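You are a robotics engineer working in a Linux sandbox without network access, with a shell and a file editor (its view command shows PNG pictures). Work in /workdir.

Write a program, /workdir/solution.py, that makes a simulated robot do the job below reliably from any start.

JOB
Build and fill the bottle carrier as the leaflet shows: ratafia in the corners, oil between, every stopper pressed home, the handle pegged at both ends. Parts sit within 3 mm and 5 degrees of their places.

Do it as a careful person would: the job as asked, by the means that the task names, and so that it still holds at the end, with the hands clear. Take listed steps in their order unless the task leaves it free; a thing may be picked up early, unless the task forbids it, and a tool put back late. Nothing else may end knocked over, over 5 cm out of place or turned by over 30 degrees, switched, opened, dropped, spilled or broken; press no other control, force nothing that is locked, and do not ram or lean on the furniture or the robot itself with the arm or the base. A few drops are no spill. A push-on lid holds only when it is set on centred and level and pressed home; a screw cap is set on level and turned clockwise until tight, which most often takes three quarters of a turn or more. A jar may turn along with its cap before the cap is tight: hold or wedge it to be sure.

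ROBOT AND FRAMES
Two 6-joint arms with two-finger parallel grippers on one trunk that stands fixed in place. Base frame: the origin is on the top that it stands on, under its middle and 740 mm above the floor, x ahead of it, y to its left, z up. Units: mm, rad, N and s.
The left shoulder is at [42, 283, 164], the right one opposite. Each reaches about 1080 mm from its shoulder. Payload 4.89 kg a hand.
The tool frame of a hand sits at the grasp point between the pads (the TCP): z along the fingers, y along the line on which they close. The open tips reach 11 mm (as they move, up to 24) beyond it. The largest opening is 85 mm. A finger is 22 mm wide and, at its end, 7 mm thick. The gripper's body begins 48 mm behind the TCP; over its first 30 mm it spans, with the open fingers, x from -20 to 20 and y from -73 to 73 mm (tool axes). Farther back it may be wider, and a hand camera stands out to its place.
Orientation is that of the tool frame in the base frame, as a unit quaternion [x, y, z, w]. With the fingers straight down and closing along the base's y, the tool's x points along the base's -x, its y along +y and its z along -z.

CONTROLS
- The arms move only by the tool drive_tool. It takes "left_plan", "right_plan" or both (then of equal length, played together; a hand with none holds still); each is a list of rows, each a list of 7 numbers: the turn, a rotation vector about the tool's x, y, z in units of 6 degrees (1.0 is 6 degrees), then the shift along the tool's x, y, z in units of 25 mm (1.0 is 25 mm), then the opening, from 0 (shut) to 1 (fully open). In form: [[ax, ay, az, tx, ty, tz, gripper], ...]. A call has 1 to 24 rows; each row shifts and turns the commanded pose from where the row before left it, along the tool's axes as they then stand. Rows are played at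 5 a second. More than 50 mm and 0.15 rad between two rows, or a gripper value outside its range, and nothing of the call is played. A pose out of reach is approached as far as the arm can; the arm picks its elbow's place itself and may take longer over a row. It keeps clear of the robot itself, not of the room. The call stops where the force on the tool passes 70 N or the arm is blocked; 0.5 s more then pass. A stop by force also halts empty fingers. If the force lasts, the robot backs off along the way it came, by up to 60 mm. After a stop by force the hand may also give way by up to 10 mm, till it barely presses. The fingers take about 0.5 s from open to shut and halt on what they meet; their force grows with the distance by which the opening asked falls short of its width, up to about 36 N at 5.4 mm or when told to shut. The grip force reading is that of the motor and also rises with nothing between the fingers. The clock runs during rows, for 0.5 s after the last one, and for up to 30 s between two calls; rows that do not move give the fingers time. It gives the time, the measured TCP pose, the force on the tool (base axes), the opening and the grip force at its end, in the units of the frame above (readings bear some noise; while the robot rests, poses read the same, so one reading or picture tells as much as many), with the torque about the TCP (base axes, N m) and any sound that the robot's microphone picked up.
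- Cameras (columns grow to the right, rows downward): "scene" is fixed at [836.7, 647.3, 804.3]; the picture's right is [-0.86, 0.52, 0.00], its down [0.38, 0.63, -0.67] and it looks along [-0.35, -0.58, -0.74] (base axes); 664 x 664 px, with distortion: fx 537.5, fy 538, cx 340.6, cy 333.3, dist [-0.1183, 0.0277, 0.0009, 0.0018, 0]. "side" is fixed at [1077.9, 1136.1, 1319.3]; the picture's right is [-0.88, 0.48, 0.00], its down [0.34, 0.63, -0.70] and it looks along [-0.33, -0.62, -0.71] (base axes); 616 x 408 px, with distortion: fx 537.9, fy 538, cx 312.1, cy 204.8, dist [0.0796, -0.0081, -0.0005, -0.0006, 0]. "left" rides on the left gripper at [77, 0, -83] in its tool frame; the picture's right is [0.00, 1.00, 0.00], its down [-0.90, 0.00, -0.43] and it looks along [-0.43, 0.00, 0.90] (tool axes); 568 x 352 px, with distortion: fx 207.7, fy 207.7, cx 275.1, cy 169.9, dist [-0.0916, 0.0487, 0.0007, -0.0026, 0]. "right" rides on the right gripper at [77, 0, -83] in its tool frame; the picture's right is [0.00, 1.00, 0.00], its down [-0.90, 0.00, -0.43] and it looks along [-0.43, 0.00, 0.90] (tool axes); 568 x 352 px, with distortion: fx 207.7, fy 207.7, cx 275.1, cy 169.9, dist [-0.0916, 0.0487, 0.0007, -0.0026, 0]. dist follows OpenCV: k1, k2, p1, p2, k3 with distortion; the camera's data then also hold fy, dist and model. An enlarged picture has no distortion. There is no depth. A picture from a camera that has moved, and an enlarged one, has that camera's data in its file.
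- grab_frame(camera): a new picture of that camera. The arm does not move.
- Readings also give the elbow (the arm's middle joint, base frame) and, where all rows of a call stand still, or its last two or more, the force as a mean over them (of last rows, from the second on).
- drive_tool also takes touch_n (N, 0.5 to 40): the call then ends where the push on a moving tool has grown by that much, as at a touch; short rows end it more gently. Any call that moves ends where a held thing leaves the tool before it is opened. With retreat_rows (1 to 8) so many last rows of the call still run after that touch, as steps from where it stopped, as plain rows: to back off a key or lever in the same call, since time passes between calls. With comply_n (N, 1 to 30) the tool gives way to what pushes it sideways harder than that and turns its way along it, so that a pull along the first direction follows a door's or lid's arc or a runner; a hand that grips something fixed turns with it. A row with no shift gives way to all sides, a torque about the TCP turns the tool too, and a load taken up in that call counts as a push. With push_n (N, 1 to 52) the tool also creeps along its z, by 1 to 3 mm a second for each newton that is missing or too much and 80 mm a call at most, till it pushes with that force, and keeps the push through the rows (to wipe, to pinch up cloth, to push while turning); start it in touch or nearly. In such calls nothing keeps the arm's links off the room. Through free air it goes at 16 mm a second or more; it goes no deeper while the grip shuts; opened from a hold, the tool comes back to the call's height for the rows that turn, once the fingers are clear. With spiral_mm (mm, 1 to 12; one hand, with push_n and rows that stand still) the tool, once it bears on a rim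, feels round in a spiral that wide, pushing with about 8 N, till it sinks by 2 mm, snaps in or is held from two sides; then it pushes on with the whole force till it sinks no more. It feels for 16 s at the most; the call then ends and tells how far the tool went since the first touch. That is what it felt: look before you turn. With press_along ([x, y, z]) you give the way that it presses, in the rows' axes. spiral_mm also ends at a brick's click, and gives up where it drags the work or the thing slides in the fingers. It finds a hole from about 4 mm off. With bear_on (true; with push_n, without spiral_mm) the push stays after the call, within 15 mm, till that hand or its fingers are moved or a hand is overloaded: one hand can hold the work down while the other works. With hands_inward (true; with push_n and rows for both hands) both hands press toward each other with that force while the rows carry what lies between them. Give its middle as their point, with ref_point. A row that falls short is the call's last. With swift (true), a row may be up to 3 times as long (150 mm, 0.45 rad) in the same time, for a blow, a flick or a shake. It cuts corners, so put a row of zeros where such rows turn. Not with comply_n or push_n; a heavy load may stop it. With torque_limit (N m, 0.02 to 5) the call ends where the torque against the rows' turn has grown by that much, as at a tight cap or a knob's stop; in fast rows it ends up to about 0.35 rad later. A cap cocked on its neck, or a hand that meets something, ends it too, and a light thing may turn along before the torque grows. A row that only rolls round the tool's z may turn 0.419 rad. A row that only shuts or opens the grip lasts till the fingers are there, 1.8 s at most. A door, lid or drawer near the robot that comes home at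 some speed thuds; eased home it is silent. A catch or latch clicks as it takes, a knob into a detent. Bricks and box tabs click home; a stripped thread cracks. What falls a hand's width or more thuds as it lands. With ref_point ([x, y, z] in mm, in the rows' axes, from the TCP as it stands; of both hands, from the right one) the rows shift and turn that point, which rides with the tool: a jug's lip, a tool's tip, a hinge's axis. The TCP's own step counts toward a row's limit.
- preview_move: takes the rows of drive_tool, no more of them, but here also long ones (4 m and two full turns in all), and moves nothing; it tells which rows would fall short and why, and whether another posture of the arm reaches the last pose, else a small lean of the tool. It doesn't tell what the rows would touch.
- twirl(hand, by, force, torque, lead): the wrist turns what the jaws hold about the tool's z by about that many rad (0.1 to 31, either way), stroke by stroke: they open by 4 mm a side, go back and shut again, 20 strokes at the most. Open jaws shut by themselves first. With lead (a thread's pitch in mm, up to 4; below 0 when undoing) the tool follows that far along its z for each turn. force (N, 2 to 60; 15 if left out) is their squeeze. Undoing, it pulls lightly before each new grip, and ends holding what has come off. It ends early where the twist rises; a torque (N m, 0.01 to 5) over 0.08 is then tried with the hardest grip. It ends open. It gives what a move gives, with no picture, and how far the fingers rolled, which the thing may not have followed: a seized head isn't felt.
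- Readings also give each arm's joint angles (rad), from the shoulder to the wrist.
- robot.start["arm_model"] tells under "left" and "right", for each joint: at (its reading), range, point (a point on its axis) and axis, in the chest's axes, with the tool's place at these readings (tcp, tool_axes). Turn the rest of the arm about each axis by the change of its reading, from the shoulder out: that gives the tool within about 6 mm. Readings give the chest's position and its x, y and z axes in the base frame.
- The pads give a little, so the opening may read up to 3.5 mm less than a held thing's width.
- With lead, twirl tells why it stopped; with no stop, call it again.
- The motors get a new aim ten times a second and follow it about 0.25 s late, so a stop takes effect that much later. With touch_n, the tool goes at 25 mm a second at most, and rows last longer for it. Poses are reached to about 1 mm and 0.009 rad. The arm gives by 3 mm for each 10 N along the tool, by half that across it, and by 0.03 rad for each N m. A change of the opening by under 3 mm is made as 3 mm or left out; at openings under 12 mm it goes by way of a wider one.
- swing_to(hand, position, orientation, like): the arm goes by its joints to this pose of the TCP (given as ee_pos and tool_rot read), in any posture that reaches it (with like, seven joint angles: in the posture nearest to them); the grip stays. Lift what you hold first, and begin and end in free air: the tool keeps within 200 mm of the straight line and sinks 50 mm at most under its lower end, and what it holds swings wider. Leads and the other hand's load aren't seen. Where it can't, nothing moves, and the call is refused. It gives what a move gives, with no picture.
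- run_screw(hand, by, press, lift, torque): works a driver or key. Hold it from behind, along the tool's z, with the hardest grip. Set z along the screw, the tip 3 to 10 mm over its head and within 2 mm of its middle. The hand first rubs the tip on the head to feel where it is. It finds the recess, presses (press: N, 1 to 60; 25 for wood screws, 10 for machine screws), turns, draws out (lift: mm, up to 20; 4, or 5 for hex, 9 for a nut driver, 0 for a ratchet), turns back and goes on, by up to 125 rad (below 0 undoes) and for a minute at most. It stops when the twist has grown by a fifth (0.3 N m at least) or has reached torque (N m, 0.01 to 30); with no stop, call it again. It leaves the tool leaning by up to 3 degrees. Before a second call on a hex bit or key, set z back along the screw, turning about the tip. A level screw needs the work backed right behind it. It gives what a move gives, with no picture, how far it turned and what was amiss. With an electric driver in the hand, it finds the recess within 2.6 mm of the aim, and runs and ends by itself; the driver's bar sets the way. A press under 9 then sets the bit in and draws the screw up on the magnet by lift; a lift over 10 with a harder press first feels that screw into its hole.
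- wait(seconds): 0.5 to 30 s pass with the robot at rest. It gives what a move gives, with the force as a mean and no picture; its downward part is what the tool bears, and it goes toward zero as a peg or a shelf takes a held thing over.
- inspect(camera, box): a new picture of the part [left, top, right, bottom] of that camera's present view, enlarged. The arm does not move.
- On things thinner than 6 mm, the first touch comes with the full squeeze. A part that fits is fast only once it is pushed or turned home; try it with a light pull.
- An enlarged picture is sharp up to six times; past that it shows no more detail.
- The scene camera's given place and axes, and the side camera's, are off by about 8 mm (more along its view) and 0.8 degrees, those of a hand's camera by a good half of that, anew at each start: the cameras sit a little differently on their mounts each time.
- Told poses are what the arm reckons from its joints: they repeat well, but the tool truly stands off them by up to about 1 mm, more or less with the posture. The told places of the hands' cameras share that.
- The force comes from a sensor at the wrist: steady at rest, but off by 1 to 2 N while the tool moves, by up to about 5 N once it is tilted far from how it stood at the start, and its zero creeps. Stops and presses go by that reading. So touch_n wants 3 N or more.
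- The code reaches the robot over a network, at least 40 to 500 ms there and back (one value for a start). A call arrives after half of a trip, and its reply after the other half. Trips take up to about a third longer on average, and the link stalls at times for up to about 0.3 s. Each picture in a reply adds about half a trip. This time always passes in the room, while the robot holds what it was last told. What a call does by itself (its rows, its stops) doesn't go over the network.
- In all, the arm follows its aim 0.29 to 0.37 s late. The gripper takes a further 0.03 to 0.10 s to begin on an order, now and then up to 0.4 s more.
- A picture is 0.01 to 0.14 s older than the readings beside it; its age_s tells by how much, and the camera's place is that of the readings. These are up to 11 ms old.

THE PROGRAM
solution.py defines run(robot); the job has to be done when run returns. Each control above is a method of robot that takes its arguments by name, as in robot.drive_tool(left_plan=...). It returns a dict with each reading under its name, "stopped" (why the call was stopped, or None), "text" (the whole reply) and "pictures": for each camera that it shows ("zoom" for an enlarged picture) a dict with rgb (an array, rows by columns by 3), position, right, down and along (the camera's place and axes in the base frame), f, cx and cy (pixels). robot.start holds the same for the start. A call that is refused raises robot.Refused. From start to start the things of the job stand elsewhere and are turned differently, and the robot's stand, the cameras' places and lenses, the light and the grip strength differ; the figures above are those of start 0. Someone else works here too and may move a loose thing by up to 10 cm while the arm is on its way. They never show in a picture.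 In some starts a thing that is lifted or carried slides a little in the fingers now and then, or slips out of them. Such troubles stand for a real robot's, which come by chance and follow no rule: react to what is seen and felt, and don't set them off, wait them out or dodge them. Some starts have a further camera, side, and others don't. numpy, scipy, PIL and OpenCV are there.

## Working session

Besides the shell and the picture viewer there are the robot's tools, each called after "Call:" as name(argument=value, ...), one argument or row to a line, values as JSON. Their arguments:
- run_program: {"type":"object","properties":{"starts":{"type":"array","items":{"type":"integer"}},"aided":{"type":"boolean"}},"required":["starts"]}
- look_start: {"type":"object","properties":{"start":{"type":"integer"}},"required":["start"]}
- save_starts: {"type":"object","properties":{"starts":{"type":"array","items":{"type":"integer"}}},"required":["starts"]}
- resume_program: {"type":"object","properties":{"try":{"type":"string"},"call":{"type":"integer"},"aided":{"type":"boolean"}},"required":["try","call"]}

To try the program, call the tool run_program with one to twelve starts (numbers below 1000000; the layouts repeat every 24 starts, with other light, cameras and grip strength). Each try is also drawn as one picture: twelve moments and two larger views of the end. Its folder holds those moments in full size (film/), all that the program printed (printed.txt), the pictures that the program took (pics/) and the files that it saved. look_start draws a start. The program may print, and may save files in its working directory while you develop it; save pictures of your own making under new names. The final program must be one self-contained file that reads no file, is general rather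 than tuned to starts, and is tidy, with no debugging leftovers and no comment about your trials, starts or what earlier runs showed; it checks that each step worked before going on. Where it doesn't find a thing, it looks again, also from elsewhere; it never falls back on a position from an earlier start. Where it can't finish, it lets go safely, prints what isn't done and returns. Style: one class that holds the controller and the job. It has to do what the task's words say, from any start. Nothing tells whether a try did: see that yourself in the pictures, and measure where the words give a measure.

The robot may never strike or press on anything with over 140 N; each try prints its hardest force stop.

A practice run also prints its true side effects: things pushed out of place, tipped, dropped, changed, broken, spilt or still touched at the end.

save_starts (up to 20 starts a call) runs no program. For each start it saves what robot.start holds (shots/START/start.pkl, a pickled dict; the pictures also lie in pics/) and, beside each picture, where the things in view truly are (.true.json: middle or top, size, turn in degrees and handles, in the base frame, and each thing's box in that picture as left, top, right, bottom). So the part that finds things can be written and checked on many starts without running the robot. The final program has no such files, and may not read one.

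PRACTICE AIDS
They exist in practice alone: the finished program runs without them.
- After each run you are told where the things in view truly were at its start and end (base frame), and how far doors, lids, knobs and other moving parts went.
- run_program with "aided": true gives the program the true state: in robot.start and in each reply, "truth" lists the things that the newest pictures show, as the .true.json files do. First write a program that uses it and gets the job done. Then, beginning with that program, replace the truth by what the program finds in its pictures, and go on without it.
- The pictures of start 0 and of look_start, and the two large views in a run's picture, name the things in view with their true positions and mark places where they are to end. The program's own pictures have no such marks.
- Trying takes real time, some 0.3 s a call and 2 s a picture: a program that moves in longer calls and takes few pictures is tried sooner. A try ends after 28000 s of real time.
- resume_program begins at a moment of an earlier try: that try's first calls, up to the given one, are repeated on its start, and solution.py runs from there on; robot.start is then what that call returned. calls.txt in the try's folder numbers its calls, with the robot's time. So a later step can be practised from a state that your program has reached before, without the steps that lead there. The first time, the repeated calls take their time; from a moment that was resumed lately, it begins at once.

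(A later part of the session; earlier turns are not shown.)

```bash
cd /workdir; cat dev/p3_*.py dev/p4_*.py
```

```text
# ---------------------------------------------------------------- fitting shapes to pictures

def make_view(picture, pose, blockers=()):
    """An undistorted picture with its camera's pose and the blocks that hide parts of it."""
    return Bag(rgb=picture["rgb"], pose=pose, f=picture["f"], centre=np.array([picture["cx"], picture["cy"]]),
               blockers=list(blockers), slopes={})


def project(view, points):
    local = (points - view.pose[:3, 3]) @ view.pose[:3, :3]
    return view.centre + view.f * local[..., :2] / np.maximum(local[..., 2:], 1.0)


def in_picture(view, pixels, border=3):
    height, width = view.rgb.shape[:2]
    return ((pixels >= border) & (pixels < [width - 1 - border, height - 1 - border])).all(axis=-1)


def sample(image, pixels):
    where = pixels.astype(np.float32).reshape(-1, pixels.shape[-2], 2)
    values = cv2.remap(image, where, None, cv2.INTER_LINEAR, borderMode=cv2.BORDER_REPLICATE)
    return values.reshape(pixels.shape[:-1] + image.shape[2:])


def contrast(view, pixels, normals, blur, tone):
    """How strong an edge with each normal is at its pixels, relative to the brightness there."""
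    key = round(blur, 1)
    if key not in view.slopes:
        smooth = cv2.GaussianBlur(view.rgb.astype(np.float32), (0, 0), key)
        level = cv2.GaussianBlur(smooth.mean(axis=2), (0, 0), 2 * key + 2)[..., None] + 20
        view.slopes[key] = [cv2.Scharr(smooth, -1, *d) * (key + 0.7) / (13 * level) for d in ((1, 0), (0, 1))]
    across = sum(sample(image, pixels) * normals[..., k:k + 1] for k, image in enumerate(view.slopes[key]))
    return np.linalg.norm(across, axis=-1) / 1.5 if tone is None else np.maximum(-across @ tone, 0)


def outline(part, pose, view, blockers=()):
    """The edge samples of a part that a view shows: points on the part, and outward normals in the picture."""
    eye = apply(inv(pose), view.pose[:3, 3])
    edges = part.edges
    rays = unit(eye - edges[:, :3])
    front1, front2 = (edges[:, 6:9] * rays).sum(1) > 0, (edges[:, 9:12] * rays).sum(1) > 0
    crease = front1 & front2
    keep = ((front1 != front2) | (crease & (edges[:, 12] > 0))) & (abs((edges[:, 3:6] * rays).sum(1)) < 0.97)
    keep &= in_picture(view, project(view, apply(pose, edges[:, :3])), 5)
    edges, crease = edges[keep], crease[keep]
    outward = edges[:, 9:12] + edges[:, 6:9] * np.where(crease, -1, 1)[:, None]
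    points = apply(pose, edges[:, :3])
    seen = ~hidden(eye, edges[:, :3] + 0.7 * (edges[:, 6:9] + edges[:, 9:12]), part.blocks)
    seen &= ~hidden(view.pose[:3, 3], points, view.blockers + list(blockers))
    pixels = project(view, points)
    along = unit(project(view, points + edges[:, 3:6] @ pose[:3, :3].T * 0.1) - pixels)
    normals = np.c_[-along[:, 1], along[:, 0]]
    side = ((project(view, points + outward @ pose[:3, :3].T * 0.1) - pixels) * normals).sum(1)
    return edges[seen, :3], (normals * np.where(side < 0, -1, 1)[:, None])[seen]


def match(part, pose, view, reach, blockers=()):
    """The picture's edge next to each visible sample, within reach (pixels)."""
    points, normals = outline(part, pose, view, blockers)
    if not len(points):
        return Bag(points=points, normals=normals, pixels=normals, found=np.zeros(0, bool), offset=np.zeros(0))
    pixels = project(view, apply(pose, points))
    steps = np.arange(-np.ceil(reach) - 1, np.ceil(reach) + 1.1, 0.5)
    spots = pixels[:, None] + normals[:, None] * steps[:, None]
    along = np.c_[-normals[:, 1], normals[:, 0]][:, None] * 1.5
    profile = sum(contrast(view, spots + along * k, normals[:, None], 0.8, part.tone) for k in (-1, 0, 1)) / 3
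    inner = profile[:, 1:-1]
    peaks = (inner >= profile[:, :-2]) & (inner > profile[:, 2:])
    best = (np.sqrt(inner) * peaks * np.exp(-(steps[1:-1] / reach) ** 2)).argmax(axis=1)
    before, top, after = (profile[np.arange(len(best)), best + k] for k in range(3))
    offset = steps[best + 1] + 0.25 * np.clip((before - after) / np.minimum(before - 2 * top + after, -1e-9), -1, 1)
    found = (top > 0.06) & (top >= before) & (top >= after)
    return Bag(points=points, normals=normals, pixels=pixels + normals * offset[:, None], found=found, offset=offset)


def misfit(view, pose, matches):
    return ((matches.pixels - project(view, apply(pose, matches.points))) * matches.normals).sum(1)[matches.found]


def scale_of(view, pose, part):
    """Pixels for each mm at the part."""
    return view.f / np.linalg.norm(apply(pose, part.edges[:, :3].mean(axis=0)) - view.pose[:3, 3])


def sweep(part, pose, views, span, pivot, blockers, budget):
    """The pose on a grid of +-span round the given one whose edges agree best with the views."""
    arms = part.edges[:, :3] - pivot
    travel = span * np.r_[1, 1, 1, [np.linalg.norm(np.cross(axis, arms), axis=1).max() for axis in (X, Y, Z)]]
    pitch = 0.7
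    while np.prod(2 * np.round(travel / pitch) + 1) > budget:
        pitch *= 1.1
    ticks = [np.linspace(-s, s, 2 * n + 1) if n else [0] for s, n in zip(span, np.round(travel / pitch).astype(int))]
    steps = np.stack(np.meshgrid(*ticks), -1).reshape(-1, 6)
    turns = Rotation.from_rotvec(steps[:, 3:]).as_matrix()
    score = np.zeros(len(steps))
    for view in views:
        points, normals = outline(part, pose, view, blockers)
        if len(points) > 5:
            every = len(points) // 160 + 1
            tried = (points[::every] - pivot) @ turns.transpose(0, 2, 1) + steps[:, None, :3] + pivot
            blur = np.clip(0.45 * pitch * scale_of(view, pose, part), 0.8, 8)
            strength = contrast(view, project(view, apply(pose, tried)), normals[::every], blur, part.tone)
            score += np.tanh(strength / 0.2).sum(axis=1) * np.sqrt(every)
    score *= 1 - 0.04 * ((steps / np.maximum(span, 1e-9)) ** 2).max(axis=1)
    return pose @ shift(*pivot) @ nudge(steps[score.argmax()]) @ shift(*-pivot), pitch


def fit(part, guess, views, span, pivot=(0, 0, 0), blockers=(), budget=2500):
    """The part's pose within about +-span (shift, turn about the pivot, in its own axes) of the guess.

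    Also gives the share of its edges that the pictures bear out, their count and the pose's covariance.
    """
    span, pivot = np.asarray(span, float), np.asarray(pivot, float)
    pose, pitch = sweep(part, guess, views, span, pivot, blockers, budget)
    free = span > 0
    prior = np.diag(1 / span[free] ** 2)
    about = lambda step: shift(*pivot) @ nudge(step) @ shift(*-pivot)
    for reach in (max(1.5 * pitch, 1.5), max(0.7 * pitch, 0.9), 0.6, 0.4):
        scales = [scale_of(view, pose, part) for view in views]
        sets = [match(part, pose, view, max(1.8, reach * s), blockers) for view, s in zip(views, scales)]
        width = np.concatenate([np.full(m.found.sum(), max(0.6, 0.35 * reach * s)) for m, s in zip(sets, scales)])
        errors = lambda at: np.concatenate([misfit(view, at, m) for view, m in zip(views, sets)])
        error = errors(pose)
        slope = np.array([(error - errors(pose @ about(d * 1e-3))) * 1e3 for d in np.eye(6)[free]]).T
        step, drift = np.zeros(6), step_of(shift(*-pivot) @ inv(guess) @ pose @ shift(*pivot))[free]
        for _ in range(6):
            weight = 0.25 / (1 + ((error - slope @ step[free]) / width) ** 2) ** 2
            normal = slope.T @ (slope * weight[:, None]) + prior
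            step[free] = np.linalg.solve(normal, slope.T @ (weight * error) - prior @ drift)
        pose = pose @ about(step)
    close = abs(errors(pose)) < 2 * width
    covariance = np.zeros((6, 6))
    covariance[np.ix_(free, free)] = np.linalg.inv(normal)
    return Bag(pose=pose, share=close.sum() / max(1, sum(len(m.points) for m in sets)), count=close.sum(),
               covariance=covariance)


def calibrate(mount, pad_views, views, carrier):
    """The camera's pose on its hand that best explains its pictures of the pads and of the carrier."""
    part, scale = SHAPES["carrier"], np.array([1, 1, 1, 0.01, 0.01, 0.01])
    fits = [fit(part, carrier, [view], [12, 12, 0, 0, 0, 4 * DEG]) for view in views]
    sights = [(view, f.pose) for view, f in zip(views, fits) if f.count > 100 and f.share > 0.5]
    for reach in (5, 3, 3):
        pads = [(view, match(PADS, view.tool, view, reach)) for view in pad_views]
        rims = [(view, match(part, pose, view, 2)) for view, pose in sights]

        def errors(step):
            for view in pad_views + views:
                view.pose = view.tool @ mount @ nudge(step[:6] * scale)
            at = carrier @ flat(step[6], step[7], step[8] / 100)
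            return np.concatenate([misfit(view, view.tool, m) / 2 for view, m in pads]
                                  + [misfit(view, at, m) for view, m in rims] + [step / 20])

        step = optimize.least_squares(errors, np.zeros(9), loss="cauchy", f_scale=0.5).x
        errors(step)
        mount, carrier = mount @ nudge(step[:6] * scale), carrier @ flat(step[6], step[7], step[8] / 100)
        sights = [(view, carrier) for view, _ in sights]
    return mount if len(sights) > 1 else None


# ---------------------------------------------------------------- searching the table

TABLE = np.array([[-60.0, -600.0], [740.0, 600.0]])


def level_grid(corners, z, pitch):
    return np.stack(np.meshgrid(*(np.arange(a, b, pitch) for a, b in corners.T), [z], indexing="ij"), -1)[:, :, 0]


def tints(view):
    """A picture's colours as log ratios to the bare table's, which is the greenest large area in it."""
    if not hasattr(view, "tints"):
        logs = np.log(view.rgb.astype(np.float32) + 8)
        pixels = project(view, level_grid(TABLE, 0, 8))
        colours = sample(logs, pixels)[in_picture(view, pixels)]
        warmth = colours[:, 0] - colours[:, 1]
        view.tints = logs - np.median(colours[abs(warmth - np.percentile(warmth, 20)) < 0.06], axis=0)
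    return view.tints


def colours_at(views, points):
    """How light, how warm and how yellow most of the views show the points."""
    layers = []
    for view in views:
        pixels = project(view, points)
        covered = np.zeros(view.rgb.shape[:2], np.uint8)
        for frame, half, _ in view.blockers:
            corners = apply(frame, np.array(list(np.ndindex(2, 2, 2))) * 2 * half - half)
            if apply(inv(view.pose), corners)[:, 2].min() > 5:
                cv2.fillConvexPoly(covered, cv2.convexHull(project(view, corners).astype(np.int32)), 1)
        seen = in_picture(view, pixels) & (sample(covered, pixels) == 0)
        layers.append(np.where(seen[..., None], sample(tints(view), pixels), np.inf))
    layers = np.sort(np.stack(layers, -1))
    count = np.isfinite(layers).sum(axis=-1, keepdims=True)
    middle = sum(np.take_along_axis(layers, k, -1) for k in (np.maximum(count - 1, 0) // 2, count // 2)) / 2
    red, green, blue = np.moveaxis(np.nan_to_num(middle[..., 0], posinf=0), -1, 0)
    return Bag(light=red, warm=red - green, yellow=green - blue)


def ramp(value, low, high):
    return np.clip((value - low) / (high - low), 0, 1)


def pale_wood(c):
    return np.maximum(c.light + c.warm, -0.2) * ramp(c.yellow, 0.7, 0.45) * ramp(c.warm, 0.0, 0.25)


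def brown(c):
    return 2.2 * np.clip(c.warm, 0, 0.42) * ramp(c.light, 0.7, 0.5) * ramp(c.yellow, 0.5, 0.3)


def paper(c):
    return ramp(c.light, 0.1, 0.6) * ramp(c.warm, 0.4, 0.3) * ramp(c.yellow, 0.4, 0.2)


def lightness(c):
    return np.clip(c.light, -2, 0.3) + 2


def dots(*corners, count=12):
    """Points along the path through the corners."""
    corners = np.array(corners, float)
    return np.vstack([np.linspace(a, b, count, endpoint=len(corners) == 2) for a, b in zip(corners, corners[1:])])


def outline_dots(x, y, count=8):
    return dots((x, y), (-x, y), (-x, -y), (x, -y), (x, y), count=count)


def arc(radius, start=0.0, length=2 * np.pi):
    angles = start + np.linspace(0, length, 10, endpoint=False)
    return radius * np.c_[np.cos(angles), np.sin(angles)]


def half_arcs(radius):
    return [arc(radius, k * np.pi / 2, np.pi) for k in range(4)]


def sign(colour, z, base, period, on, off, pitch=2.0):
    """How a part whose origin is at height base shows at height z: spots with the colour, and spots without."""
    return Bag(colour=colour, z=z, base=base, period=period, on=on, off=off, pitch=pitch)


def bar_sign(z, base, half, gap):
    on = [dots((0, 0), (s * (half - 24), 0), count=6) for s in SIDES]
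    on += [dots((s * (half - 22), 0), (s * (half - 3), 0), count=5) for s in SIDES]
    off = [dots((-half, s * gap), (half, s * gap)) for s in SIDES]
    off.append(np.vstack([dots((s * (half + 6), 0), (s * (half + 13), 0), count=3) for s in SIDES]))
    return sign(pale_wood, z, base, np.pi, on, off)


SIGNS = {
    "leaflet": sign(paper, 4, 0, 2 * np.pi, [dots((-7, 0), (-7, s * 202)) for s in SIDES],
                    [dots((7, -200), (7, 200), count=20)] + [dots((-5, s * 218), (-20, s * 232), count=4) for s in SIDES], 4),
    "carrier": sign(pale_wood, RIM, 0, np.pi, [outline_dots(81, 54.5)], [outline_dots(92, 65.5)]),
    "handle": bar_sign(176, 12, 92, 20),
    "long divider": bar_sign(60, 12, 76, 10),
    "short divider": bar_sign(60, 12, 50, 10),
    "cork": sign(pale_wood, 34, 6, 0, [arc(4), arc(10)], half_arcs(19)),
    "bottle": sign(lightness, BOTTLE_HEIGHT - 1, 0, 0, half_arcs(10.5), [arc(2), arc(5.5)], 1.5),
    "peg": sign(brown, 12, 9, 2 * np.pi, [outline_dots(6, 6, 2), dots((11, 0), (25, 0), count=5)],
                [dots((15, 10), (30, 10), (38, 0), (30, -10), (15, -10), count=3),
                 dots((8, 16), (-16, 16), (-16, -16), (8, -16), count=4)], 1.5),
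}


def table_top(views):
    """The outline of the table, as far as the views show it."""
    grid = level_grid(TABLE, 0, 6)
    colours = colours_at(views, grid)
    bare = (colours.warm < 0.08) & (abs(colours.yellow) < 0.12) & (abs(colours.light) < 0.6) & (colours.light != 0)
    return cv2.convexHull(grid[ndimage.binary_opening(bare, iterations=3)][:, :2].astype(np.float32))


def within(outline, point):
    """How far a point lies inside an outline."""
    return cv2.pointPolygonTest(outline, (float(point[0]), float(point[1])), True)


def spots(kind, views, corners, table, known, most):
    """The poses on the table, outside of the known blocks, at which the views look most like a part."""
    look = SIGNS[kind]
    grid = level_grid(corners, look.z, look.pitch)
    plan = look.colour(colours_at(views, grid)).astype(np.float32)
    on_table = cv2.fillConvexPoly(np.zeros(plan.shape, np.uint8), ((table - corners[0]) / look.pitch).astype(np.int32)[..., ::-1], 1)
    anchors = np.argwhere((plan > 0.3) & (on_table > 0))
    reach = max(np.linalg.norm(region, axis=1).max() for region in look.on) / look.pitch
    rows = []
    for yaw in np.linspace(0, look.period, int(look.period * reach / 1.3) + 1, endpoint=False):
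        regions = [np.round(region @ turn(Z * yaw)[:2, :2].T / look.pitch).astype(int) for region in look.on + look.off]
        middles, weakest, strongest = anchors - regions[0][0], np.full(len(anchors), np.inf), np.zeros(len(anchors))
        for k, region in enumerate(regions):
            cells = middles[:, None] + region
            mean = plan.take(cells[..., 0] * plan.shape[1] + cells[..., 1], mode="clip").mean(axis=1)
            weakest, strongest = (np.minimum(weakest, mean), strongest) if k < len(look.on) else (weakest, np.maximum(strongest, mean))
            keep = weakest - strongest > 0.3
            middles, weakest, strongest = middles[keep], weakest[keep], strongest[keep]
        rows.append(np.c_[corners[0] + middles * look.pitch, np.full(len(middles), yaw), weakest - strongest])
    rows, found = np.vstack(rows), []
    while len(rows) and len(found) < most:
        x, y, yaw, score = rows[rows[:, 3].argmax()]
        rows = rows[np.hypot(rows[:, 0] - x, rows[:, 1] - y) > 24]
        if within(table, (x, y)) > 5 and distance_to(known, np.array([[x, y, z] for z in (4, 30, 60)])).min() > 5:
            found.append((flat(x, y, yaw, look.base), score))
    return found


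def holds_oil(views, bottle):
    points = apply(bottle, level_grid(np.array([[-6, -6], [7, 7]]), 75, 3))
    return np.median(colours_at(views, points).yellow) > 0.5


def best_views(views, pose, most=5):
    """The views that show a place from nearest by."""
    point = pose[:3, 3] + Z * 40
    showing = [view for view in views if in_picture(view, project(view, point), 15)
               and not hidden(view.pose[:3, 3], point[None], view.blockers)[0]]
    return sorted(showing, key=lambda view: np.linalg.norm(view.pose[:3, 3] - point))[:most]


def find(kind, views, corners, table, known, most):
    """The poses of up to so many parts of a kind, the likeliest first."""
    found = []
    for pose, score in spots(kind, views, corners, table, known, most + 3):
        seen_in = best_views(views, pose)
        if seen_in:
            spin = 4 * DEG * (SIGNS[kind].period > 0) * (1 + 2 * (kind == "peg"))
            result = fit(SHAPES[kind], pose, seen_in, [6, 6, 0, 0, 0, spin], blockers=known, budget=600)
            if result.share > (0.4 if kind == "leaflet" else 0.58) and score * result.share > 0.28:
                found.append((score * result.share, result.pose))
    return [pose for _, pose in sorted(found, key=lambda item: -item[0])[:most]]
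```

```bash
cd /workdir; cat dev/p5_*.py
```

```text
# ---------------------------------------------------------------- the controller and the job

OPEN = 85.0
HIGH = 430.0
AMPLE = 22.0
LIFT = 35.0
WIDE_BOX, PADS_BOX = (85, 0, 465, 235), (145, 150, 405, 311)
TRIES = 4
# Where a part's tip tries to enter, in rounds with a new look before each.
OFFSETS = np.array([[(0, 0), (0, 0), (0.5, 0), (-0.5, 0), (0, 0.5)], [(0, 0), (0, -0.5), (0.9, 0.4), (-0.9, -0.4), (-0.4, 0.9)],
                    [(0.4, -0.9), (1.4, 0), (-1.4, 0), (0, 1.3), (0, -1.3)]])
HOLDERS = {"long divider": "rack", "short divider": "rack", "cork": "tray", "handle": "stand"}


class Trouble(Exception):
    """A step did not work out."""


class CarrierJob:
    def __init__(self, robot):
        self.robot = robot
        self.read = robot.start
        chest = shift(*robot.start["chest position"])
        chest[:3, :3] = np.array(robot.start["chest axes"], float).T
        self.arms = {hand: self.arm_from(robot.start["arm_model"][hand], chest) for hand in HANDS}
        self.aim = {hand: self.tool(hand) for hand in HANDS}
        self.jaws = {hand: OPEN for hand in HANDS}
        self.load = {hand: None for hand in HANDS}
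        self.mount = {hand: CAMERA.copy() for hand in HANDS}
        self.lens = {hand: robot.start["pictures"][hand] for hand in HANDS}
        self.told_mount = {hand: [inv(self.tool(hand)) @ camera_pose(self.lens[hand])] for hand in HANDS}
        self.barred = {hand: [] for hand in HANDS}
        self.skins = {}
        self.things = []
        self.walls = walls(np.inf, True) + walls(np.inf, False)[1:]
        self.table = None
        self.carrier = None
        self.seats = seats()

    # ------------------------------------------------------------ readings

    @staticmethod
    def arm_from(model, chest):
        tool = shift(*model["tcp"])
        tool[:3, :3] = Rotation.from_matrix(np.array(model["tool_axes"], float).T).as_matrix()
        spheres = arm_spheres(model)
        return Bag(at=np.array(model["at"], float), range=np.array(model["range"], float), tool=chest @ tool,
                   points=apply(chest, model["point"]), axes=unit(np.array(model["axis"], float) @ chest[:3, :3].T),
                   links=spheres[:, 0].astype(int), middles=apply(chest, spheres[:, 1:4]), radii=spheres[:, 4])

    def tool(self, hand):
        pose = shift(*self.read[hand + "_ee_pos"])
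        pose[:3, :3] = Rotation.from_quat(self.read[hand + "_tool_rot"]).as_matrix()
        return pose

    def angles(self, hand):
        return np.array(self.read[hand + "_joint angles"], float)

    def force(self, hand):
        return np.array(self.read[hand + "_force"], float)

    def width(self, hand):
        return max(self.read[hand + "_width"], 0.0)

    @staticmethod
    def other(hand):
        return HANDS[hand == HANDS[0]]

    def all_of(self, kind, where=None):
        return [t for t in self.things if t.kind == kind and where in (None, t.where)]

    # ------------------------------------------------------------ keeping clear

    def blocks_of(self, *kinds):
        return [b for t in self.things if t.kind in kinds for b in placed(t.pose, SHAPES[t.kind].blocks)]

    def obstacles(self, skip=()):
        things = [t for t in self.things if t.where != "hand" and not any(t is s for s in skip)]
        return POST + self.walls + [b for t in things for b in placed(t.pose, SHAPES[t.kind].blocks)]

    def spheres(self, hand, angles):
        """The middles and radii of the spheres round an arm, the hand's last."""
        arm = self.arms[hand]
        poses = link_poses(arm, angles)
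        links = poses[arm.links]
        middles = (links[:, :3, :3] @ arm.middles[..., None])[..., 0] + links[:, :3, 3]
        middles = np.vstack([middles, apply(poses[-1] @ arm.tool, HAND_SPHERES[:, :3])])
        return middles, np.r_[arm.radii, HAND_SPHERES[:, 3]]

    def hand_skin(self, width):
        if round(width) not in self.skins:
            self.skins[round(width)] = skin(hand_blocks(round(width)) + CAMERA_BODY, 11)
        return self.skins[round(width)]

    def arm_room(self, hand, angles, packed, rival):
        """How near an arm's links come to the packed blocks, to its own hand and to the other arm."""
        if angles is None:
            return -np.inf
        middles, radii = self.spheres(hand, angles)
        links, last = slice(0, -len(HAND_SPHERES)), slice(-len(HAND_SPHERES) - 6, None)
        upper = np.flatnonzero(self.arms[hand].links <= 1)
        room = (distances(packed, middles[links]) - radii[links]).min()
        room = min(room, gap((middles[upper], radii[upper]), (middles[last], radii[last])))
        return room if rival is None else min(room, gap((middles, radii), rival) - 12)

    def gauge(self, hand, width, blocks, carried=None, rival=None):
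        """A function that tells how much room, up to AMPLE, the arm, the hand and its load have at a pose."""
        packed, own = pack(blocks), self.hand_skin(width)
        points = own if carried is None else np.vstack([own, carried])
        cells, cell_of = np.unique(np.round(points / 30) * 30, axis=0, return_inverse=True)

        def room(pose, angles):
            least = min(AMPLE, self.arm_room(hand, angles, packed, rival), apply(pose, own)[:, 2].min() + 6)
            close = distances(packed, apply(pose, cells)) < least + 26
            if close.any():
                near = [column[close.any(axis=1)] for column in packed]
                least = min(least, distances(near, apply(pose, points[close.any(axis=0)[cell_of.ravel()]])).min())
            return least

        return Bag(hand=hand, room=room, lowest=lambda pose: apply(pose, points)[:, 2].min(), laden=carried is not None)

    def present_gauge(self, hand):
        return self.gauge(hand, self.jaws[hand], self.obstacles(), self.carried(hand), self.rival(hand))

    def posture(self, hand, pose):
        """The joint angles for a pose, whichever way the wrist has to turn to get there."""
        arm = self.arms[hand]
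        seed = arm.at.copy()
        seed[-1] += wrap(heading_of(pose) - heading_of(arm.tool)) * np.sign(arm.axes[-1, 2])
        return follow(arm, seed, pose, unwind=True)

    def postures(self, hand, angles, poses):
        """The joint angles at poses that follow closely on one another; None from where they are out of reach."""
        for pose in poses:
            angles = None if angles is None else follow(self.arms[hand], angles, pose)
            yield angles

    def room(self, gauge, poses, enough=0.0):
        """The least room along the poses; the search ends once it is not enough."""
        least = AMPLE
        for pose, angles in zip(poses, self.postures(gauge.hand, self.posture(gauge.hand, poses[0]), poses)):
            least = min(least, gauge.room(pose, angles))
            if least <= enough:
                break
        return least

    def carried(self, hand):
        thing = self.load[hand]
        return None if thing is None else apply(thing.grip, SHAPES[thing.kind].skin)

    def rival(self, hand, pose=None):
        """The spheres round the other arm as it stands, or as it would with its tool at a pose."""
        other = self.other(hand)
        return self.spheres(other, self.angles(other) if pose is None else self.posture(other, pose))

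    def home(self, hand):
        base = self.arms[hand].points[0]
        return hand_pose([base[0] + 350, base[1] * 0.61, HIGH + 80])

    def corners(self, gauge, start, goal):
        """Poses that a way may pass: above its ends, farther out, toward the other arm, and at home."""
        base, home = self.arms[gauge.hand].points[0], self.home(gauge.hand)
        poses = [start, goal] + [home] * (not gauge.laden)
        for end in (start, goal):
            out = unit((end[:3, 3] - base) * [1, 1, 0])
            rises = [45] + [z - gauge.lowest(end) for z in (155, 210, 290) if z > gauge.lowest(end) + 10]
            asides = (0 * X, out * 110, out * 220, out * -90, Y * -120 * np.sign(base[1]))
            poses += [shift(*aside + Z * rise) @ end for rise in rises for aside in asides]
            poses.append(shift(*(home - end)[:3, 3]) @ end)
        return [Bag(pose=pose, low=gauge.lowest(pose), heading=heading_of(pose), rows=None) for pose in poses]

    def stretch(self, gauge, a, b, ends):
        """The rows from one corner to the next and by how much they lack good room; None if they are not clear."""
        if not hasattr(b, "angles"):
            b.angles = self.posture(gauge.hand, b.pose)
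            b.room = gauge.room(b.pose, b.angles)
        allowed = lambda pose, slope: min(end.room - 2 + np.linalg.norm((pose - end.pose)[:3, 3]) * slope for end in ends)
        if b.room < min(4, allowed(b.pose, 0.025)):
            return None
        spin = (b.angles[-1] - a.angles[-1]) * np.sign(self.arms[gauge.hand].axes[-1, 2])
        laps = round((spin - wrap(b.heading - a.heading)) / (2 * np.pi))
        pace = 20 if min(a.low, b.low) < 190 and apart(a.pose, b.pose) > 20 else 30 if gauge.laden else 48
        rows, lack = line(a.pose, b.pose, pace, 0.11 if gauge.laden else 0.14, laps, ease=True), 0.0
        for pose, angles in zip(rows, self.postures(gauge.hand, a.angles, rows)):
            room = gauge.room(pose, angles)
            if room < min(4, allowed(pose, 0.025)):
                return None
            lack = max(lack, min(15, allowed(pose, 0.08)) - room)
        return rows, lack

    def route(self, gauge, start, goal):
        """The rows' poses on a clear way, or None. Short ways that pass above the bottles are preferred."""
        corners = self.corners(gauge, start, goal)
        first, last = ends = corners[:2]
        for end in ends:
            end.angles = self.posture(gauge.hand, end.pose)
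            end.room = gauge.room(end.pose, end.angles)
        if last.room < 0 or first.angles is None:
            return None
        length = lambda a, b: np.linalg.norm((a.pose - b.pose)[:3, 3]) + 40 * (a is not b)
        risk = lambda a, b: apart(a.pose, b.pose) * np.interp(min(a.low, b.low), (140, 154, 209), (3, 0.5, 0))
        queue = [(0.0, 0, 0, 0.0, [])]
        while queue:
            guess, here, before, cost, rows = heapq.heappop(queue)
            corner = corners[here]
            if corner.rows is None and rows is None:
                found = self.stretch(gauge, corners[before], corner, ends)
                if found:
                    toll = 25 * found[1]
                    heapq.heappush(queue, (guess + toll, here, before, cost + toll, corners[before].rows + found[0]))
            elif corner.rows is None:
                corner.rows = rows
                if corner is last:
                    return rows
                for k, then in enumerate(corners):
                    total = cost + length(corner, then) + risk(corner, then)
                    heapq.heappush(queue, (total + 1.2 * length(then, last), k, here, total, None))
        return None

    # ------------------------------------------------------------ moving

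    def drive(self, hand, poses, width=None, **options):
        """Plays the poses as rows; returns why the robot stopped, or None."""
        if len(self.clear_part(hand, poses)) < len(poses):
            raise Trouble(f"the {hand} arm has no room for its move")
        self.jaws[hand] = self.jaws[hand] if width is None else width
        for first in range(0, len(poses), 24):
            chain = [self.aim[hand]] + poses[first:first + 24]
            steps = [step_of(inv(a) @ b) for a, b in zip(chain, chain[1:])]
            rows = [np.r_[s[3:] / (6 * DEG), s[:3] / 25, self.jaws[hand] / OPEN].tolist() for s in steps]
            self.read = self.call("drive_tool", **{hand + "_plan": rows}, **options)
            stopped = self.read["stopped"]
            self.aim[hand] = self.tool(hand) if stopped else chain[-1]
            if stopped and "row's line" in stopped:
                way = unit(chain[-1][:3, 3] - chain[0][:3, 3])
                self.aim[hand] = shift(*way * (way @ (self.tool(hand) - chain[0])[:3, 3])) @ chain[0]
            self.check_loads()
            short = "out of reach" in self.read["text"] and np.linalg.norm((self.tool(hand) - self.aim[hand])[:3, 3]) > 2.5
            if short or (stopped and "blocked" in stopped):
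                self.aim[hand] = self.tool(hand)
                self.barred[hand].append(self.aim[hand])
                raise Trouble(f"the {hand} arm could not go on")
            if stopped:
                return stopped
        return None

    def call(self, control, **arguments):
        try:
            return getattr(self.robot, control)(**arguments)
        except self.robot.Refused as refusal:
            raise Trouble(f"{control} was refused: {refusal}") from None

    def check_loads(self):
        """Notices a part that has left the fingers."""
        for hand, thing in self.load.items():
            if thing and self.width(hand) < thing.grasp.thick / 2:
                thing.where, self.load[hand] = "fixed" if thing is self.carrier else "lost", None
                self.things = [t for t in self.things if t.where != "lost"]
                raise Trouble(f"the {thing.kind} slipped out of the fingers")

    def move(self, hand, goal, width=None, pace=25.0):
        """A straight move that ends at rest in free air."""
        self.glide(hand, line(self.aim[hand], goal, pace, 0.11, ease=True), width)

    def glide(self, hand, poses, width=None, **options):
        stopped = self.drive(hand, poses + poses[-1:], width, **options)
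        error, astray = step_of(inv(self.aim[hand]) @ self.tool(hand)), unlike(self.aim[hand], self.tool(hand))
        self.aim[hand] = self.aim[hand] @ nudge(error * (1.0 if astray > 2.5 else 0.3))
        if stopped or astray > 15:
            raise Trouble(f"the {hand} hand did not get where it was sent: {stopped}")

    def clear_part(self, hand, poses):
        """The first of the poses, for as long as the arm's links stay clear."""
        packed, rival, angles = pack(self.obstacles()), self.rival(hand), self.angles(hand)
        limit = min(self.arm_room(hand, angles, packed, rival), 0) - 2
        clear = [self.arm_room(hand, at, packed, rival) > limit for at in self.postures(hand, angles, poses)]
        return poses[:(clear + [False]).index(False)]

    def rise(self, hand, height):
        """Lifts a hand straight up by that much, or as far as its arm has room."""
        poses = self.clear_part(hand, line(self.aim[hand], shift(z=height) @ self.aim[hand], 15, ease=True))
        if height > 0 and poses:
            self.glide(hand, poses)

    def go(self, hand, goal, width=None, **options):
        """Takes the hand to the goal round everything known, if there is a way; returns whether there was."""
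        poses = self.route(self.present_gauge(hand), self.aim[hand], goal)
        if poses:
            self.glide(hand, poses, width, **options)
        return bool(poses)

    def travel(self, hand, goal, **options):
        if not self.go(hand, goal, **options):
            self.make_way(hand)
            if not self.go(hand, goal, **options):
                raise Trouble(f"no clear way for the {hand} hand")

    def park(self, hand):
        """Takes a hand up and aside, keeping what it holds upright; returns whether it is there."""
        goal = self.home(hand)
        if self.load[hand]:
            goal = shift(*(goal - self.aim[hand])[:3, 3]) @ self.aim[hand]
        return np.linalg.norm((goal - self.aim[hand])[:3, 3]) < 10 or self.go(hand, goal)

    def make_way(self, hand):
        """Parks the other hand; this one goes first if it has to."""
        if not self.park(self.other(hand)):
            self.park(hand)
            self.park(self.other(hand))

    def set_jaws(self, hand, width):
        self.drive(hand, [self.aim[hand]] * 3, width)

    def settle(self, hand, goal, tolerance=0.6, tip=(0, 0, 0), back=Z):
        """Corrects the aim until a point of the tool really stands as it would at the goal.

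        The joints stick on small steps, so each correction comes in anew from a little way back.
        """
        for _ in range(4):
            miss = apply(goal, tip) - apply(self.tool(hand), tip)
            twist = step_of(inv(self.tool(hand)) @ goal)[3:]
            twist *= abs(twist) > np.array([0.45, 0.45, 0.22]) * DEG
            if np.linalg.norm(miss - 0.7 * back * (back @ miss)) < tolerance and not twist.any():
                return
            gain = 1.0 if np.linalg.norm(miss) > 1.5 else 0.7
            aim = shift(*miss * gain) @ self.aim[hand] @ shift(*tip) @ turn(twist * 0.8) @ shift(*-np.array(tip))
            if self.drive(hand, line(self.aim[hand], shift(*back * 5) @ aim, 10, 0.05) + [shift(*back * 2) @ aim, aim, aim]):
                raise Trouble(f"the {hand} hand was stopped while it was aiming")

    def feel(self, hand, way, force, pace=4.0):
        """Moves by the way (base axes) until the push has grown by the force; returns whether it did."""
        poses = self.clear_part(hand, line(self.aim[hand], shift(*way) @ self.aim[hand], pace))
        return self.drive(hand, poses, touch_n=force) is not None

    def spiral(self, hand, way):
        """Pushes lightly along the way and feels round until the held part sinks in."""
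        along = self.aim[hand][:3, :3].T @ way
        self.drive(hand, [self.aim[hand]] * 3, push_n=8, spiral_mm=3, press_along=along.tolist())
        self.aim[hand] = self.tool(hand)

    # ------------------------------------------------------------ looking

    def camera(self, hand):
        return self.tool(hand) @ self.mount[hand]

    def snap(self, hand, box):
        """An enlarged picture of a part of the hand camera's view."""
        picture = self.call("inspect", camera=hand, box=[int(round(v)) for v in box])["pictures"]["zoom"]
        told = camera_pose(picture)
        self.told_mount[hand].append(inv(self.tool(hand)) @ told)
        usual = CAMERA @ nudge(np.median([step_of(inv(CAMERA) @ m) for m in self.told_mount[hand]], axis=0))
        tool = told @ inv(usual)
        blockers = placed(tool, hand_blocks(self.width(hand) - 2.4 * bool(self.load[hand])))
        blockers += placed(self.tool(self.other(hand)), hand_blocks(self.width(self.other(hand))) + CAMERA_BODY)
        for side in HANDS:
            upper = np.flatnonzero(self.arms[side].links <= 1)[::2]
            middles, radii = self.spheres(side, self.angles(side))
            blockers += [(shift(*middles[k]), np.full(3, 0.85 * radii[k]), False) for k in upper]
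        view = make_view(picture, tool @ self.mount[hand], blockers)
        view.hand, view.tool = hand, tool
        return view

    def look(self, hand, points, border=8.0):
        """A picture that just holds the points, with a border (mm) round them."""
        lens = self.lens[hand]
        local = apply(inv(self.camera(hand)), points)
        local[:, 2] = np.maximum(local[:, 2], 20)
        rays = np.vstack([local + [x, y, 0] for x in (-border, border) for y in (-border, border)])
        rays = np.clip(rays[:, :2] / rays[:, 2:], -1.6, 1.6)
        k1, k2 = lens.get("dist", np.zeros(2))[:2]
        square = (rays ** 2).sum(axis=1, keepdims=True)
        pixels = rays * (1 + k1 * square + k2 * square ** 2) * lens["f"] + [lens["cx"], lens["cy"]]
        size = np.array(lens["rgb"].shape[1::-1], float)
        low, high = np.clip(pixels.min(axis=0), 0, size), np.clip(pixels.max(axis=0), 0, size)
        half = size / 2 * np.clip(((high - low) / size).max(), 1 / 5, 1)
        middle = np.clip((low + high) / 2, half, size - half)
        return self.snap(hand, np.r_[middle - half, middle + half])

    def facing(self, hand, point, distance, heading, lean, above=0.15):
        """The tool's pose from which the camera sees the point at that distance, just above its middle."""
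        pose = hand_pose([0, 0, 0], heading, lean)
        camera = pose @ self.mount[hand]
        return shift(*(point - camera[:3, :3] @ unit(Z - Y * above) * distance - camera[:3, 3])) @ pose
```

```bash
cd /workdir; sed -n 1,300p dev/p6_*.py
```

```text
    # ------------------------------------------------------------ finding the things

    def scan(self, spots_and_headings, pad_views=None):
        """Wide pictures from high above the table, by each empty hand in turn on its own side."""
        views = []
        for hand, side in zip(HANDS, SIDES):
            if self.load[hand]:
                continue
            self.make_way(hand)
            for x, y, heading in spots_and_headings:
                if self.go(hand, hand_pose([x, side * y, HIGH], side * heading * DEG), OPEN):
                    views.append(self.snap(hand, WIDE_BOX))
                    if pad_views is not None and y > 200:
                        pad_views.append(self.snap(hand, PADS_BOX))
            self.park(hand)
        return views

    def calibrate_cameras(self, views, pad_views):
        """Finds how each camera really sits on its hand."""
        own = lambda some, hand: [view for view in some if view.hand == hand]
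        for view in pad_views:
            view.blockers = []
        for hand in HANDS:
            for view in own(pad_views, hand):
                view.pose = CAMERA
            self.mount[hand] = inv(fit(PADS, np.eye(4), own(pad_views, hand), [13, 13, 13, 0, 0, 0]).pose) @ CAMERA
        for view in views + pad_views:
            view.pose = view.tool @ self.mount[view.hand]
        for carrier, _ in spots("carrier", views, TABLE, table_top(views), POST, 2):
            mounts = {hand: calibrate(self.mount[hand], own(pad_views, hand), own(views, hand), carrier) for hand in HANDS}
            if all(mount is not None for mount in mounts.values()):
                self.mount = mounts
                return True
        return False

    def take_stock(self, views):
        """Renews the list of things from wide pictures; returns whether all that is needed is there."""
        self.table = table_top(views) if self.table is None else self.table
        bases = [b for arm in self.arms.values() for b in placed(flat(*arm.points[0][:2]), [drum(85, 0, 100)])]
        for kind in ("leaflet", "carrier"):
            for pose in find(kind, views, TABLE, self.table, POST + bases, 1):
                if not self.all_of(kind):
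                    self.things.append(Bag(kind=kind, pose=pose, where="fixed"))
                for thing in self.all_of(kind, "fixed"):
                    change = yaw_of(pose) - yaw_of(thing.pose)
                    self.place(thing, pose @ turn(Z * (wrap(change, SIGNS[kind].period) - change)))
            for view in views:
                view.blockers += self.blocks_of("leaflet")
        if not self.all_of("leaflet") or not self.all_of("carrier"):
            return False
        self.carrier = self.all_of("carrier")[0]
        self.walls = walls(self.table[..., 0].max(), abs(yaw_of(self.all_of("leaflet")[0].pose)) < np.pi / 2)
        old = [t for t in self.things if t.where == "table"]
        self.things = [t for t in self.things if t.where != "table"]
        complete = True
        for kind in ("handle", "long divider", "short divider", "cork", "bottle", "peg"):
            needed = sum(seat.kind == kind for seat in self.seats) - len(self.all_of(kind))
            known = self.obstacles(skip=self.all_of(HOLDERS.get(kind))) + bases
            poses = find(kind, views, TABLE, self.table, known, needed) if needed else []
            for pose in poses:
                self.things.append(Bag(kind=kind, pose=pose, where="table", oil=kind == "bottle" and holds_oil(views, pose)))
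            for pose in poses if kind in HOLDERS else ():
                if all(apart(pose, holder.pose) > 10 for holder in self.all_of(HOLDERS[kind])):
                    self.things.append(Bag(kind=HOLDERS[kind], pose=flat(*pose[:2, 3], yaw_of(pose)), where="fixed"))
            unseen = [t for t in old if t.kind == kind and all(apart(t.pose, pose) > 15 for pose in poses)]
            self.things += unseen[:needed - len(poses)]
            complete &= len(self.all_of(kind)) == sum(seat.kind == kind for seat in self.seats)
        return complete

    def survey(self):
        """Looks the whole table over, and again from other places if something is missing."""
        first = self.carrier is None
        pad_views = [] if first else None
        views = self.scan([(430, 265, h) for h in (120, 0, -120)] + [(440, 130, h) for h in (-179, -60, 60)], pad_views)
        calibrated = not first or self.calibrate_cameras(views, pad_views)
        if calibrated and self.take_stock(views):
            return
        x = 330 if self.carrier is None else np.clip(self.carrier.pose[0, 3] + 70, 270, 540)
        views += self.scan([(x, 110, h) for h in (90, -30, -150)] + [(x, 260, h) for h in (-170, -50, 70)])
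        if calibrated or self.calibrate_cameras(views, pad_views):
            self.take_stock(views)
        if self.carrier is None:
            raise Trouble("the carrier or the leaflet was not found")

    def place(self, thing, pose):
        """Notes a thing's new pose; what sits in the carrier goes with it."""
        for inside in self.things if thing is self.carrier else ():
            if inside.where == "carrier":
                inside.pose = pose @ inv(thing.pose) @ inside.pose
        thing.pose = pose

    def in_the_way(self, thing):
        """The blocks that may hide a thing."""
        held = [b for hand in HANDS if self.load[hand] and self.load[hand] is not thing
                for b in placed(self.tool(hand) @ self.load[hand].grip, SHAPES[self.load[hand].kind].blocks)]
        return self.obstacles(skip=[thing]) + held

    def measure(self, hand, thing, span=None, view=None):
        """Fits a thing to a close picture; it must be about where it was expected."""
        part = SHAPES[thing.kind]
        view = view or self.look(hand, apply(thing.pose, part.skin), 12)
        span = HANDLING[thing.kind].loose if span is None else span
        result = fit(part, thing.pose, [view], span, blockers=self.in_the_way(thing))
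        if result.share < (0.35 if thing.kind == "bottle" else 0.5) or result.count < 20:
            self.things = [t for t in self.things if t is not thing or t.where != "table"]
            raise Trouble(f"the {thing.kind} is not where it should be")
        self.place(thing, result.pose)

    def measure_grip(self, hand, views):
        """Fits the held part to pictures; that it has slid in the fingers is believed only on good evidence."""
        thing, tool = self.load[hand], self.tool(hand)
        part, span = SHAPES[thing.kind], HANDLING[thing.kind].held
        across = thing.grip[1, :3]
        square = turn(Z * np.arctan2(-across[0], across[1]) * (span[5] == 0))
        pinch = apply(inv(thing.grip @ square), [0, 0, tip_reach(self.width(hand)) - 10])
        best = None
        for wider in (0.3, 1, 2.5):
            if wider <= 1 or best.share < 0.55:
                result = fit(part, tool @ thing.grip @ square, views, span * [wider, 1, wider, 1, wider, 1], pinch,
                             self.obstacles(), 2500 * max(wider, 1) ** 2)
                best = result if best is None or result.share > best.share + 0.08 else best
        if best.share < 0.45 or best.count < 20:
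            raise Trouble(f"the {thing.kind} was not seen in the fingers")
        thing.grip = inv(tool) @ best.pose @ inv(square)

    # ------------------------------------------------------------ taking

    def planning_gauge(self, hand, width, skip, carried=None):
        """A gauge for work that is done with the other hand parked."""
        return self.gauge(hand, width, self.obstacles(skip), carried, self.rival(hand, self.home(self.other(hand))))

    def ease_of(self, gauge, pose, way):
        """How good a pose is, with the straight way from it: ample room first, then a natural posture."""
        poses = [shift(*way * t) @ pose for t in (0, 0.25, 0.6, 1)]
        room = self.room(gauge, poses, 1.0)
        if room <= 1.0 or any(unlike(at, bar) < 45 for at in poses for bar in self.barred[gauge.hand]):
            return -np.inf
        base, wrist = abs(self.posture(gauge.hand, pose)[[0, -1]])
        return 10 * min(room, 14) ** 0.5 - 1.5 * wrist - 8 * base - 40 * max(wrist - 2.75, 0) - 14 * tilt_of(pose)

    def holds(self, things, hands, grasps=None, pose=None):
        """The ways to take one of the things, where it is or at the pose; the easiest first."""
        found = []
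        for thing, hand in ((thing, hand) for thing in things for hand in hands):
            gauges = {}
            for grasp in grasps or HANDLING[thing.kind].grasps:
                gauge = gauges[grasp.opening] = gauges.get(grasp.opening) or self.planning_gauge(hand, grasp.opening, [thing])
                at = (thing.pose if pose is None else pose) @ grasp.pose
                found.append(Bag(ease=self.ease_of(gauge, at, Z * LIFT) - grasp.flaw, hand=hand, thing=thing, grasp=grasp,
                                 grip=inv(grasp.pose), gauge=gauge, lifted=shift(z=LIFT) @ at))
        return sorted((hold for hold in found if hold.ease > -np.inf), key=lambda hold: -hold.ease)

    def can_fetch(self, hold):
        return self.route(hold.gauge, self.home(hold.hand), hold.lifted) is not None

    def can_bring(self, hold, *stops):
        """Whether the hand has a way along the stops with the thing in it."""
        gauge = self.planning_gauge(hold.hand, hold.grasp.thick, [hold.thing], apply(hold.grip, SHAPES[hold.thing.kind].skin))
        return all(self.route(gauge, a, b) for a, b in zip((hold.lifted,) + stops, stops) if not np.allclose(a, b))

    def best_target(self, hold, seat):
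        """The ease of the best way round in which a held part is brought into its seat, and that place."""
        way, pose = HANDLING[seat.kind], self.carrier.pose @ seat.pose
        skip = [hold.thing, self.bottle_under(seat) if seat.kind == "cork" else None]
        gauge = self.planning_gauge(hold.hand, hold.grasp.thick + 8, skip)
        options = [(self.ease_of(gauge, pose @ spin @ inv(hold.grip), pose[:3, :3] @ way.entry), spin) for spin in way.turns]
        for ease, spin in sorted(options, key=lambda option: -option[0])[:3]:
            stops = [pose @ shift(*off) @ spin @ inv(hold.grip) for off in (way.lookout, way.entry)]
            if ease > -np.inf and self.can_bring(hold, *stops):
                return ease, seat.pose @ spin
        return -np.inf, None

    def bottle_under(self, seat):
        return next(s.part for s in self.seats if s.kind == "bottle" and apart(s.pose, seat.pose) < 1)

    def suiting(self, seat):
        return [thing for thing in self.all_of(seat.kind, "table") if thing.oil == seat.oil]

    def choose(self, seat, things, pose=None):
        """The hold on one of the things that serves a seat best, or None."""
        def serves(hold):
            hold.ease += self.best_target(hold, seat)[0]
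            return hold.ease > -np.inf and self.can_fetch(hold)

        holds = filter(serves, self.holds(things, HANDS, pose=pose))
        return max(islice(holds, 3), key=lambda hold: hold.ease, default=None)

    def pick(self, hold):
        """Looks at a thing once more, takes it and lifts it clear."""
        hand, thing, grasp = hold.hand, hold.thing, hold.grasp
        self.make_way(hand)
        if self.jaws[hand] != grasp.opening:
            self.set_jaws(hand, grasp.opening)
        higher = [shift(z=(HANDLING[thing.kind].hover - LIFT) * share) @ hold.lifted for share in (1, 0.5)]
        if not any(self.room(hold.gauge, [hold.lifted, pose]) > 4 and self.go(hand, pose) for pose in higher):
            self.travel(hand, hold.lifted)
        self.measure(hand, thing)
        self.grab(hand, thing, grasp)
        self.move(hand, shift(z=LIFT) @ self.aim[hand], pace=12)

    def grab(self, hand, thing, grasp):
        """Lowers the open fingers round a thing and shuts them."""
        goal = thing.pose @ grasp.pose
        self.move(hand, shift(z=32) @ goal)
        self.settle(hand, shift(z=32) @ goal, 0.8)
        if self.feel(hand, -Z * 32, 6, 5):
            raise Trouble(f"the fingers met something on the way to the {thing.kind}")
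        self.settle(hand, goal, 0.8)
        grip = inv(self.tool(hand)) @ thing.pose
        self.set_jaws(hand, 0)
        if not -4.2 < self.width(hand) - grasp.thick < 2.5:
            self.set_jaws(hand, grasp.opening)
            raise Trouble(f"the fingers did not close on the {thing.kind}")
        thing.grasp, thing.grip = grasp, shift(y=-(grip @ grasp.pose)[1, 3]) @ grip
        thing.where, self.load[hand] = "hand", thing

    def let_go(self, hand, where, width, back):
        """Opens the fingers and draws them back."""
        thing, self.load[hand] = self.load[hand], None
        thing.where = where
        self.place(thing, self.tool(hand) @ thing.grip)
        self.set_jaws(hand, width)
        self.move(hand, shift(*back) @ self.aim[hand], pace=15)

    # ------------------------------------------------------------ making room

    def free_places(self, thing, yaws, margin):
        """Poses on the bare table, the nearest to the thing's own first."""
        blocks, points = self.obstacles([thing]), SHAPES[thing.kind].skin
        points = points[::len(points) // 400 + 1]
        arm = np.linalg.norm(points[:, :2], axis=1).max()
        steps = [(x, y, yaw) for x in range(-260, 261, 20) for y in range(-260, 261, 20) for yaw in yaws]
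        for x, y, yaw in sorted(steps, key=lambda step: np.hypot(*step[:2]) + arm * abs(step[2])):
            pose = flat(thing.pose[0, 3] + x, thing.pose[1, 3] + y, yaw_of(thing.pose) + yaw, -points[:, 2].min())
            if within(self.table, pose[:2, 3]) > arm + 10 and np.linalg.norm(pose[:2, 3]) > 170:
                near = [b for b in blocks if apart(b[0], pose) < arm + margin + np.linalg.norm(b[1])]
                if distance_to(near + POST, apply(pose, points)).min() > margin:
                    yield pose

    def set_down(self, hand, pose):
        """Puts what the hand holds on the table, or back into its holder."""
        thing = self.load[hand]
        goal = shift(z=LIFT) @ pose @ inv(thing.grip)
        self.travel(hand, goal)
        self.settle(hand, goal)
        if not self.feel(hand, -Z * (LIFT + 15), 4, 3):
            raise Trouble(f"the {thing.kind} did not come down on anything")
        if thing.kind in HOLDERS and (goal - self.tool(hand))[2, 3] < LIFT - 5:
            self.spiral(hand, -Z)
        self.let_go(hand, "fixed" if thing is self.carrier else "table", thing.grasp.opening, Z * LIFT)
        self.place(thing, flat(*thing.pose[:2, 3], yaw_of(thing.pose), pose[2, 3]))
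        self.rise(hand, HANDLING[thing.kind].hover - LIFT)
        self.measure(hand, thing)

    def put_back(self):
        """Empties the hands: each part goes back to where it was taken from."""
        for hand in HANDS:
            if self.load[hand]:
                self.set_down(hand, self.load[hand].pose)

    def relocate(self, thing, grasps, places, suits):
        """Moves a thing to the first place that suits and that a hand can take it to; returns whether there was one."""
        self.put_back()
        holds = list(islice(filter(self.can_fetch, self.holds([thing], HANDS, grasps)), 8))
        for pose in places if holds else ():
            able = (hold for hold in holds if self.ease_of(hold.gauge, pose @ hold.grasp.pose, Z * LIFT) > -np.inf)
            first = next(able, None)
            for hold in [first, *able] if first and suits(pose) else ():
                if self.can_bring(hold, shift(z=LIFT) @ pose @ hold.grasp.pose):
                    self.pick(hold)
                    self.set_down(hold.hand, pose)
                    return True
        return False

    def imagine(self, test, carrier, filled):
        """What a test gives with the carrier at that pose, so many seats filled, and of the loose parts only the pegs left."""
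        present = self.things
        self.things = [t for t in present if t is not self.carrier and (t.where == "fixed" or t.kind == "peg")]
        self.things.append(Bag(kind="carrier", pose=carrier, where="fixed"))
        self.things += [Bag(kind=s.kind, pose=carrier @ s.pose, where="carrier") for s in self.seats[:filled]]
        result, self.things = test(), present
        return result

    def can_take(self, peg):
        return any(hold.ease > 8 and self.can_fetch(hold) for hold in self.holds([peg], HANDS, PEG_PINCHES))

    def make_room(self):
        """Moves the empty carrier if the hands could not get at its two ends once it is full, or at a peg beside it."""
        way = HANDLING["peg"]
        grip = inv(way.grasps[0].pose)
        tall, low = POST + self.walls + self.blocks_of("leaflet"), self.blocks_of("rack", "tray", "stand") + POST
        gauges = [(self.gauge(hand, 30, tall, rival=self.rival(hand, self.home(self.other(hand)))),
                   self.gauge(hand, 30, low, apply(grip, SHAPES["peg"].skin))) for hand in HANDS]

        def open_end(place, margin):
            poses = [place @ shift(*off) @ inv(grip) for off in (0 * X, way.entry, (way.entry + way.lookout) / 2, way.lookout)]
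            return any(self.room(wide, poses, margin) > margin and self.room(near, poses[:2]) > 3
                       and abs(self.posture(wide.hand, poses[0])[-1]) < 2.9 for wide, near in gauges)

        def will_do(carrier, margin):
```

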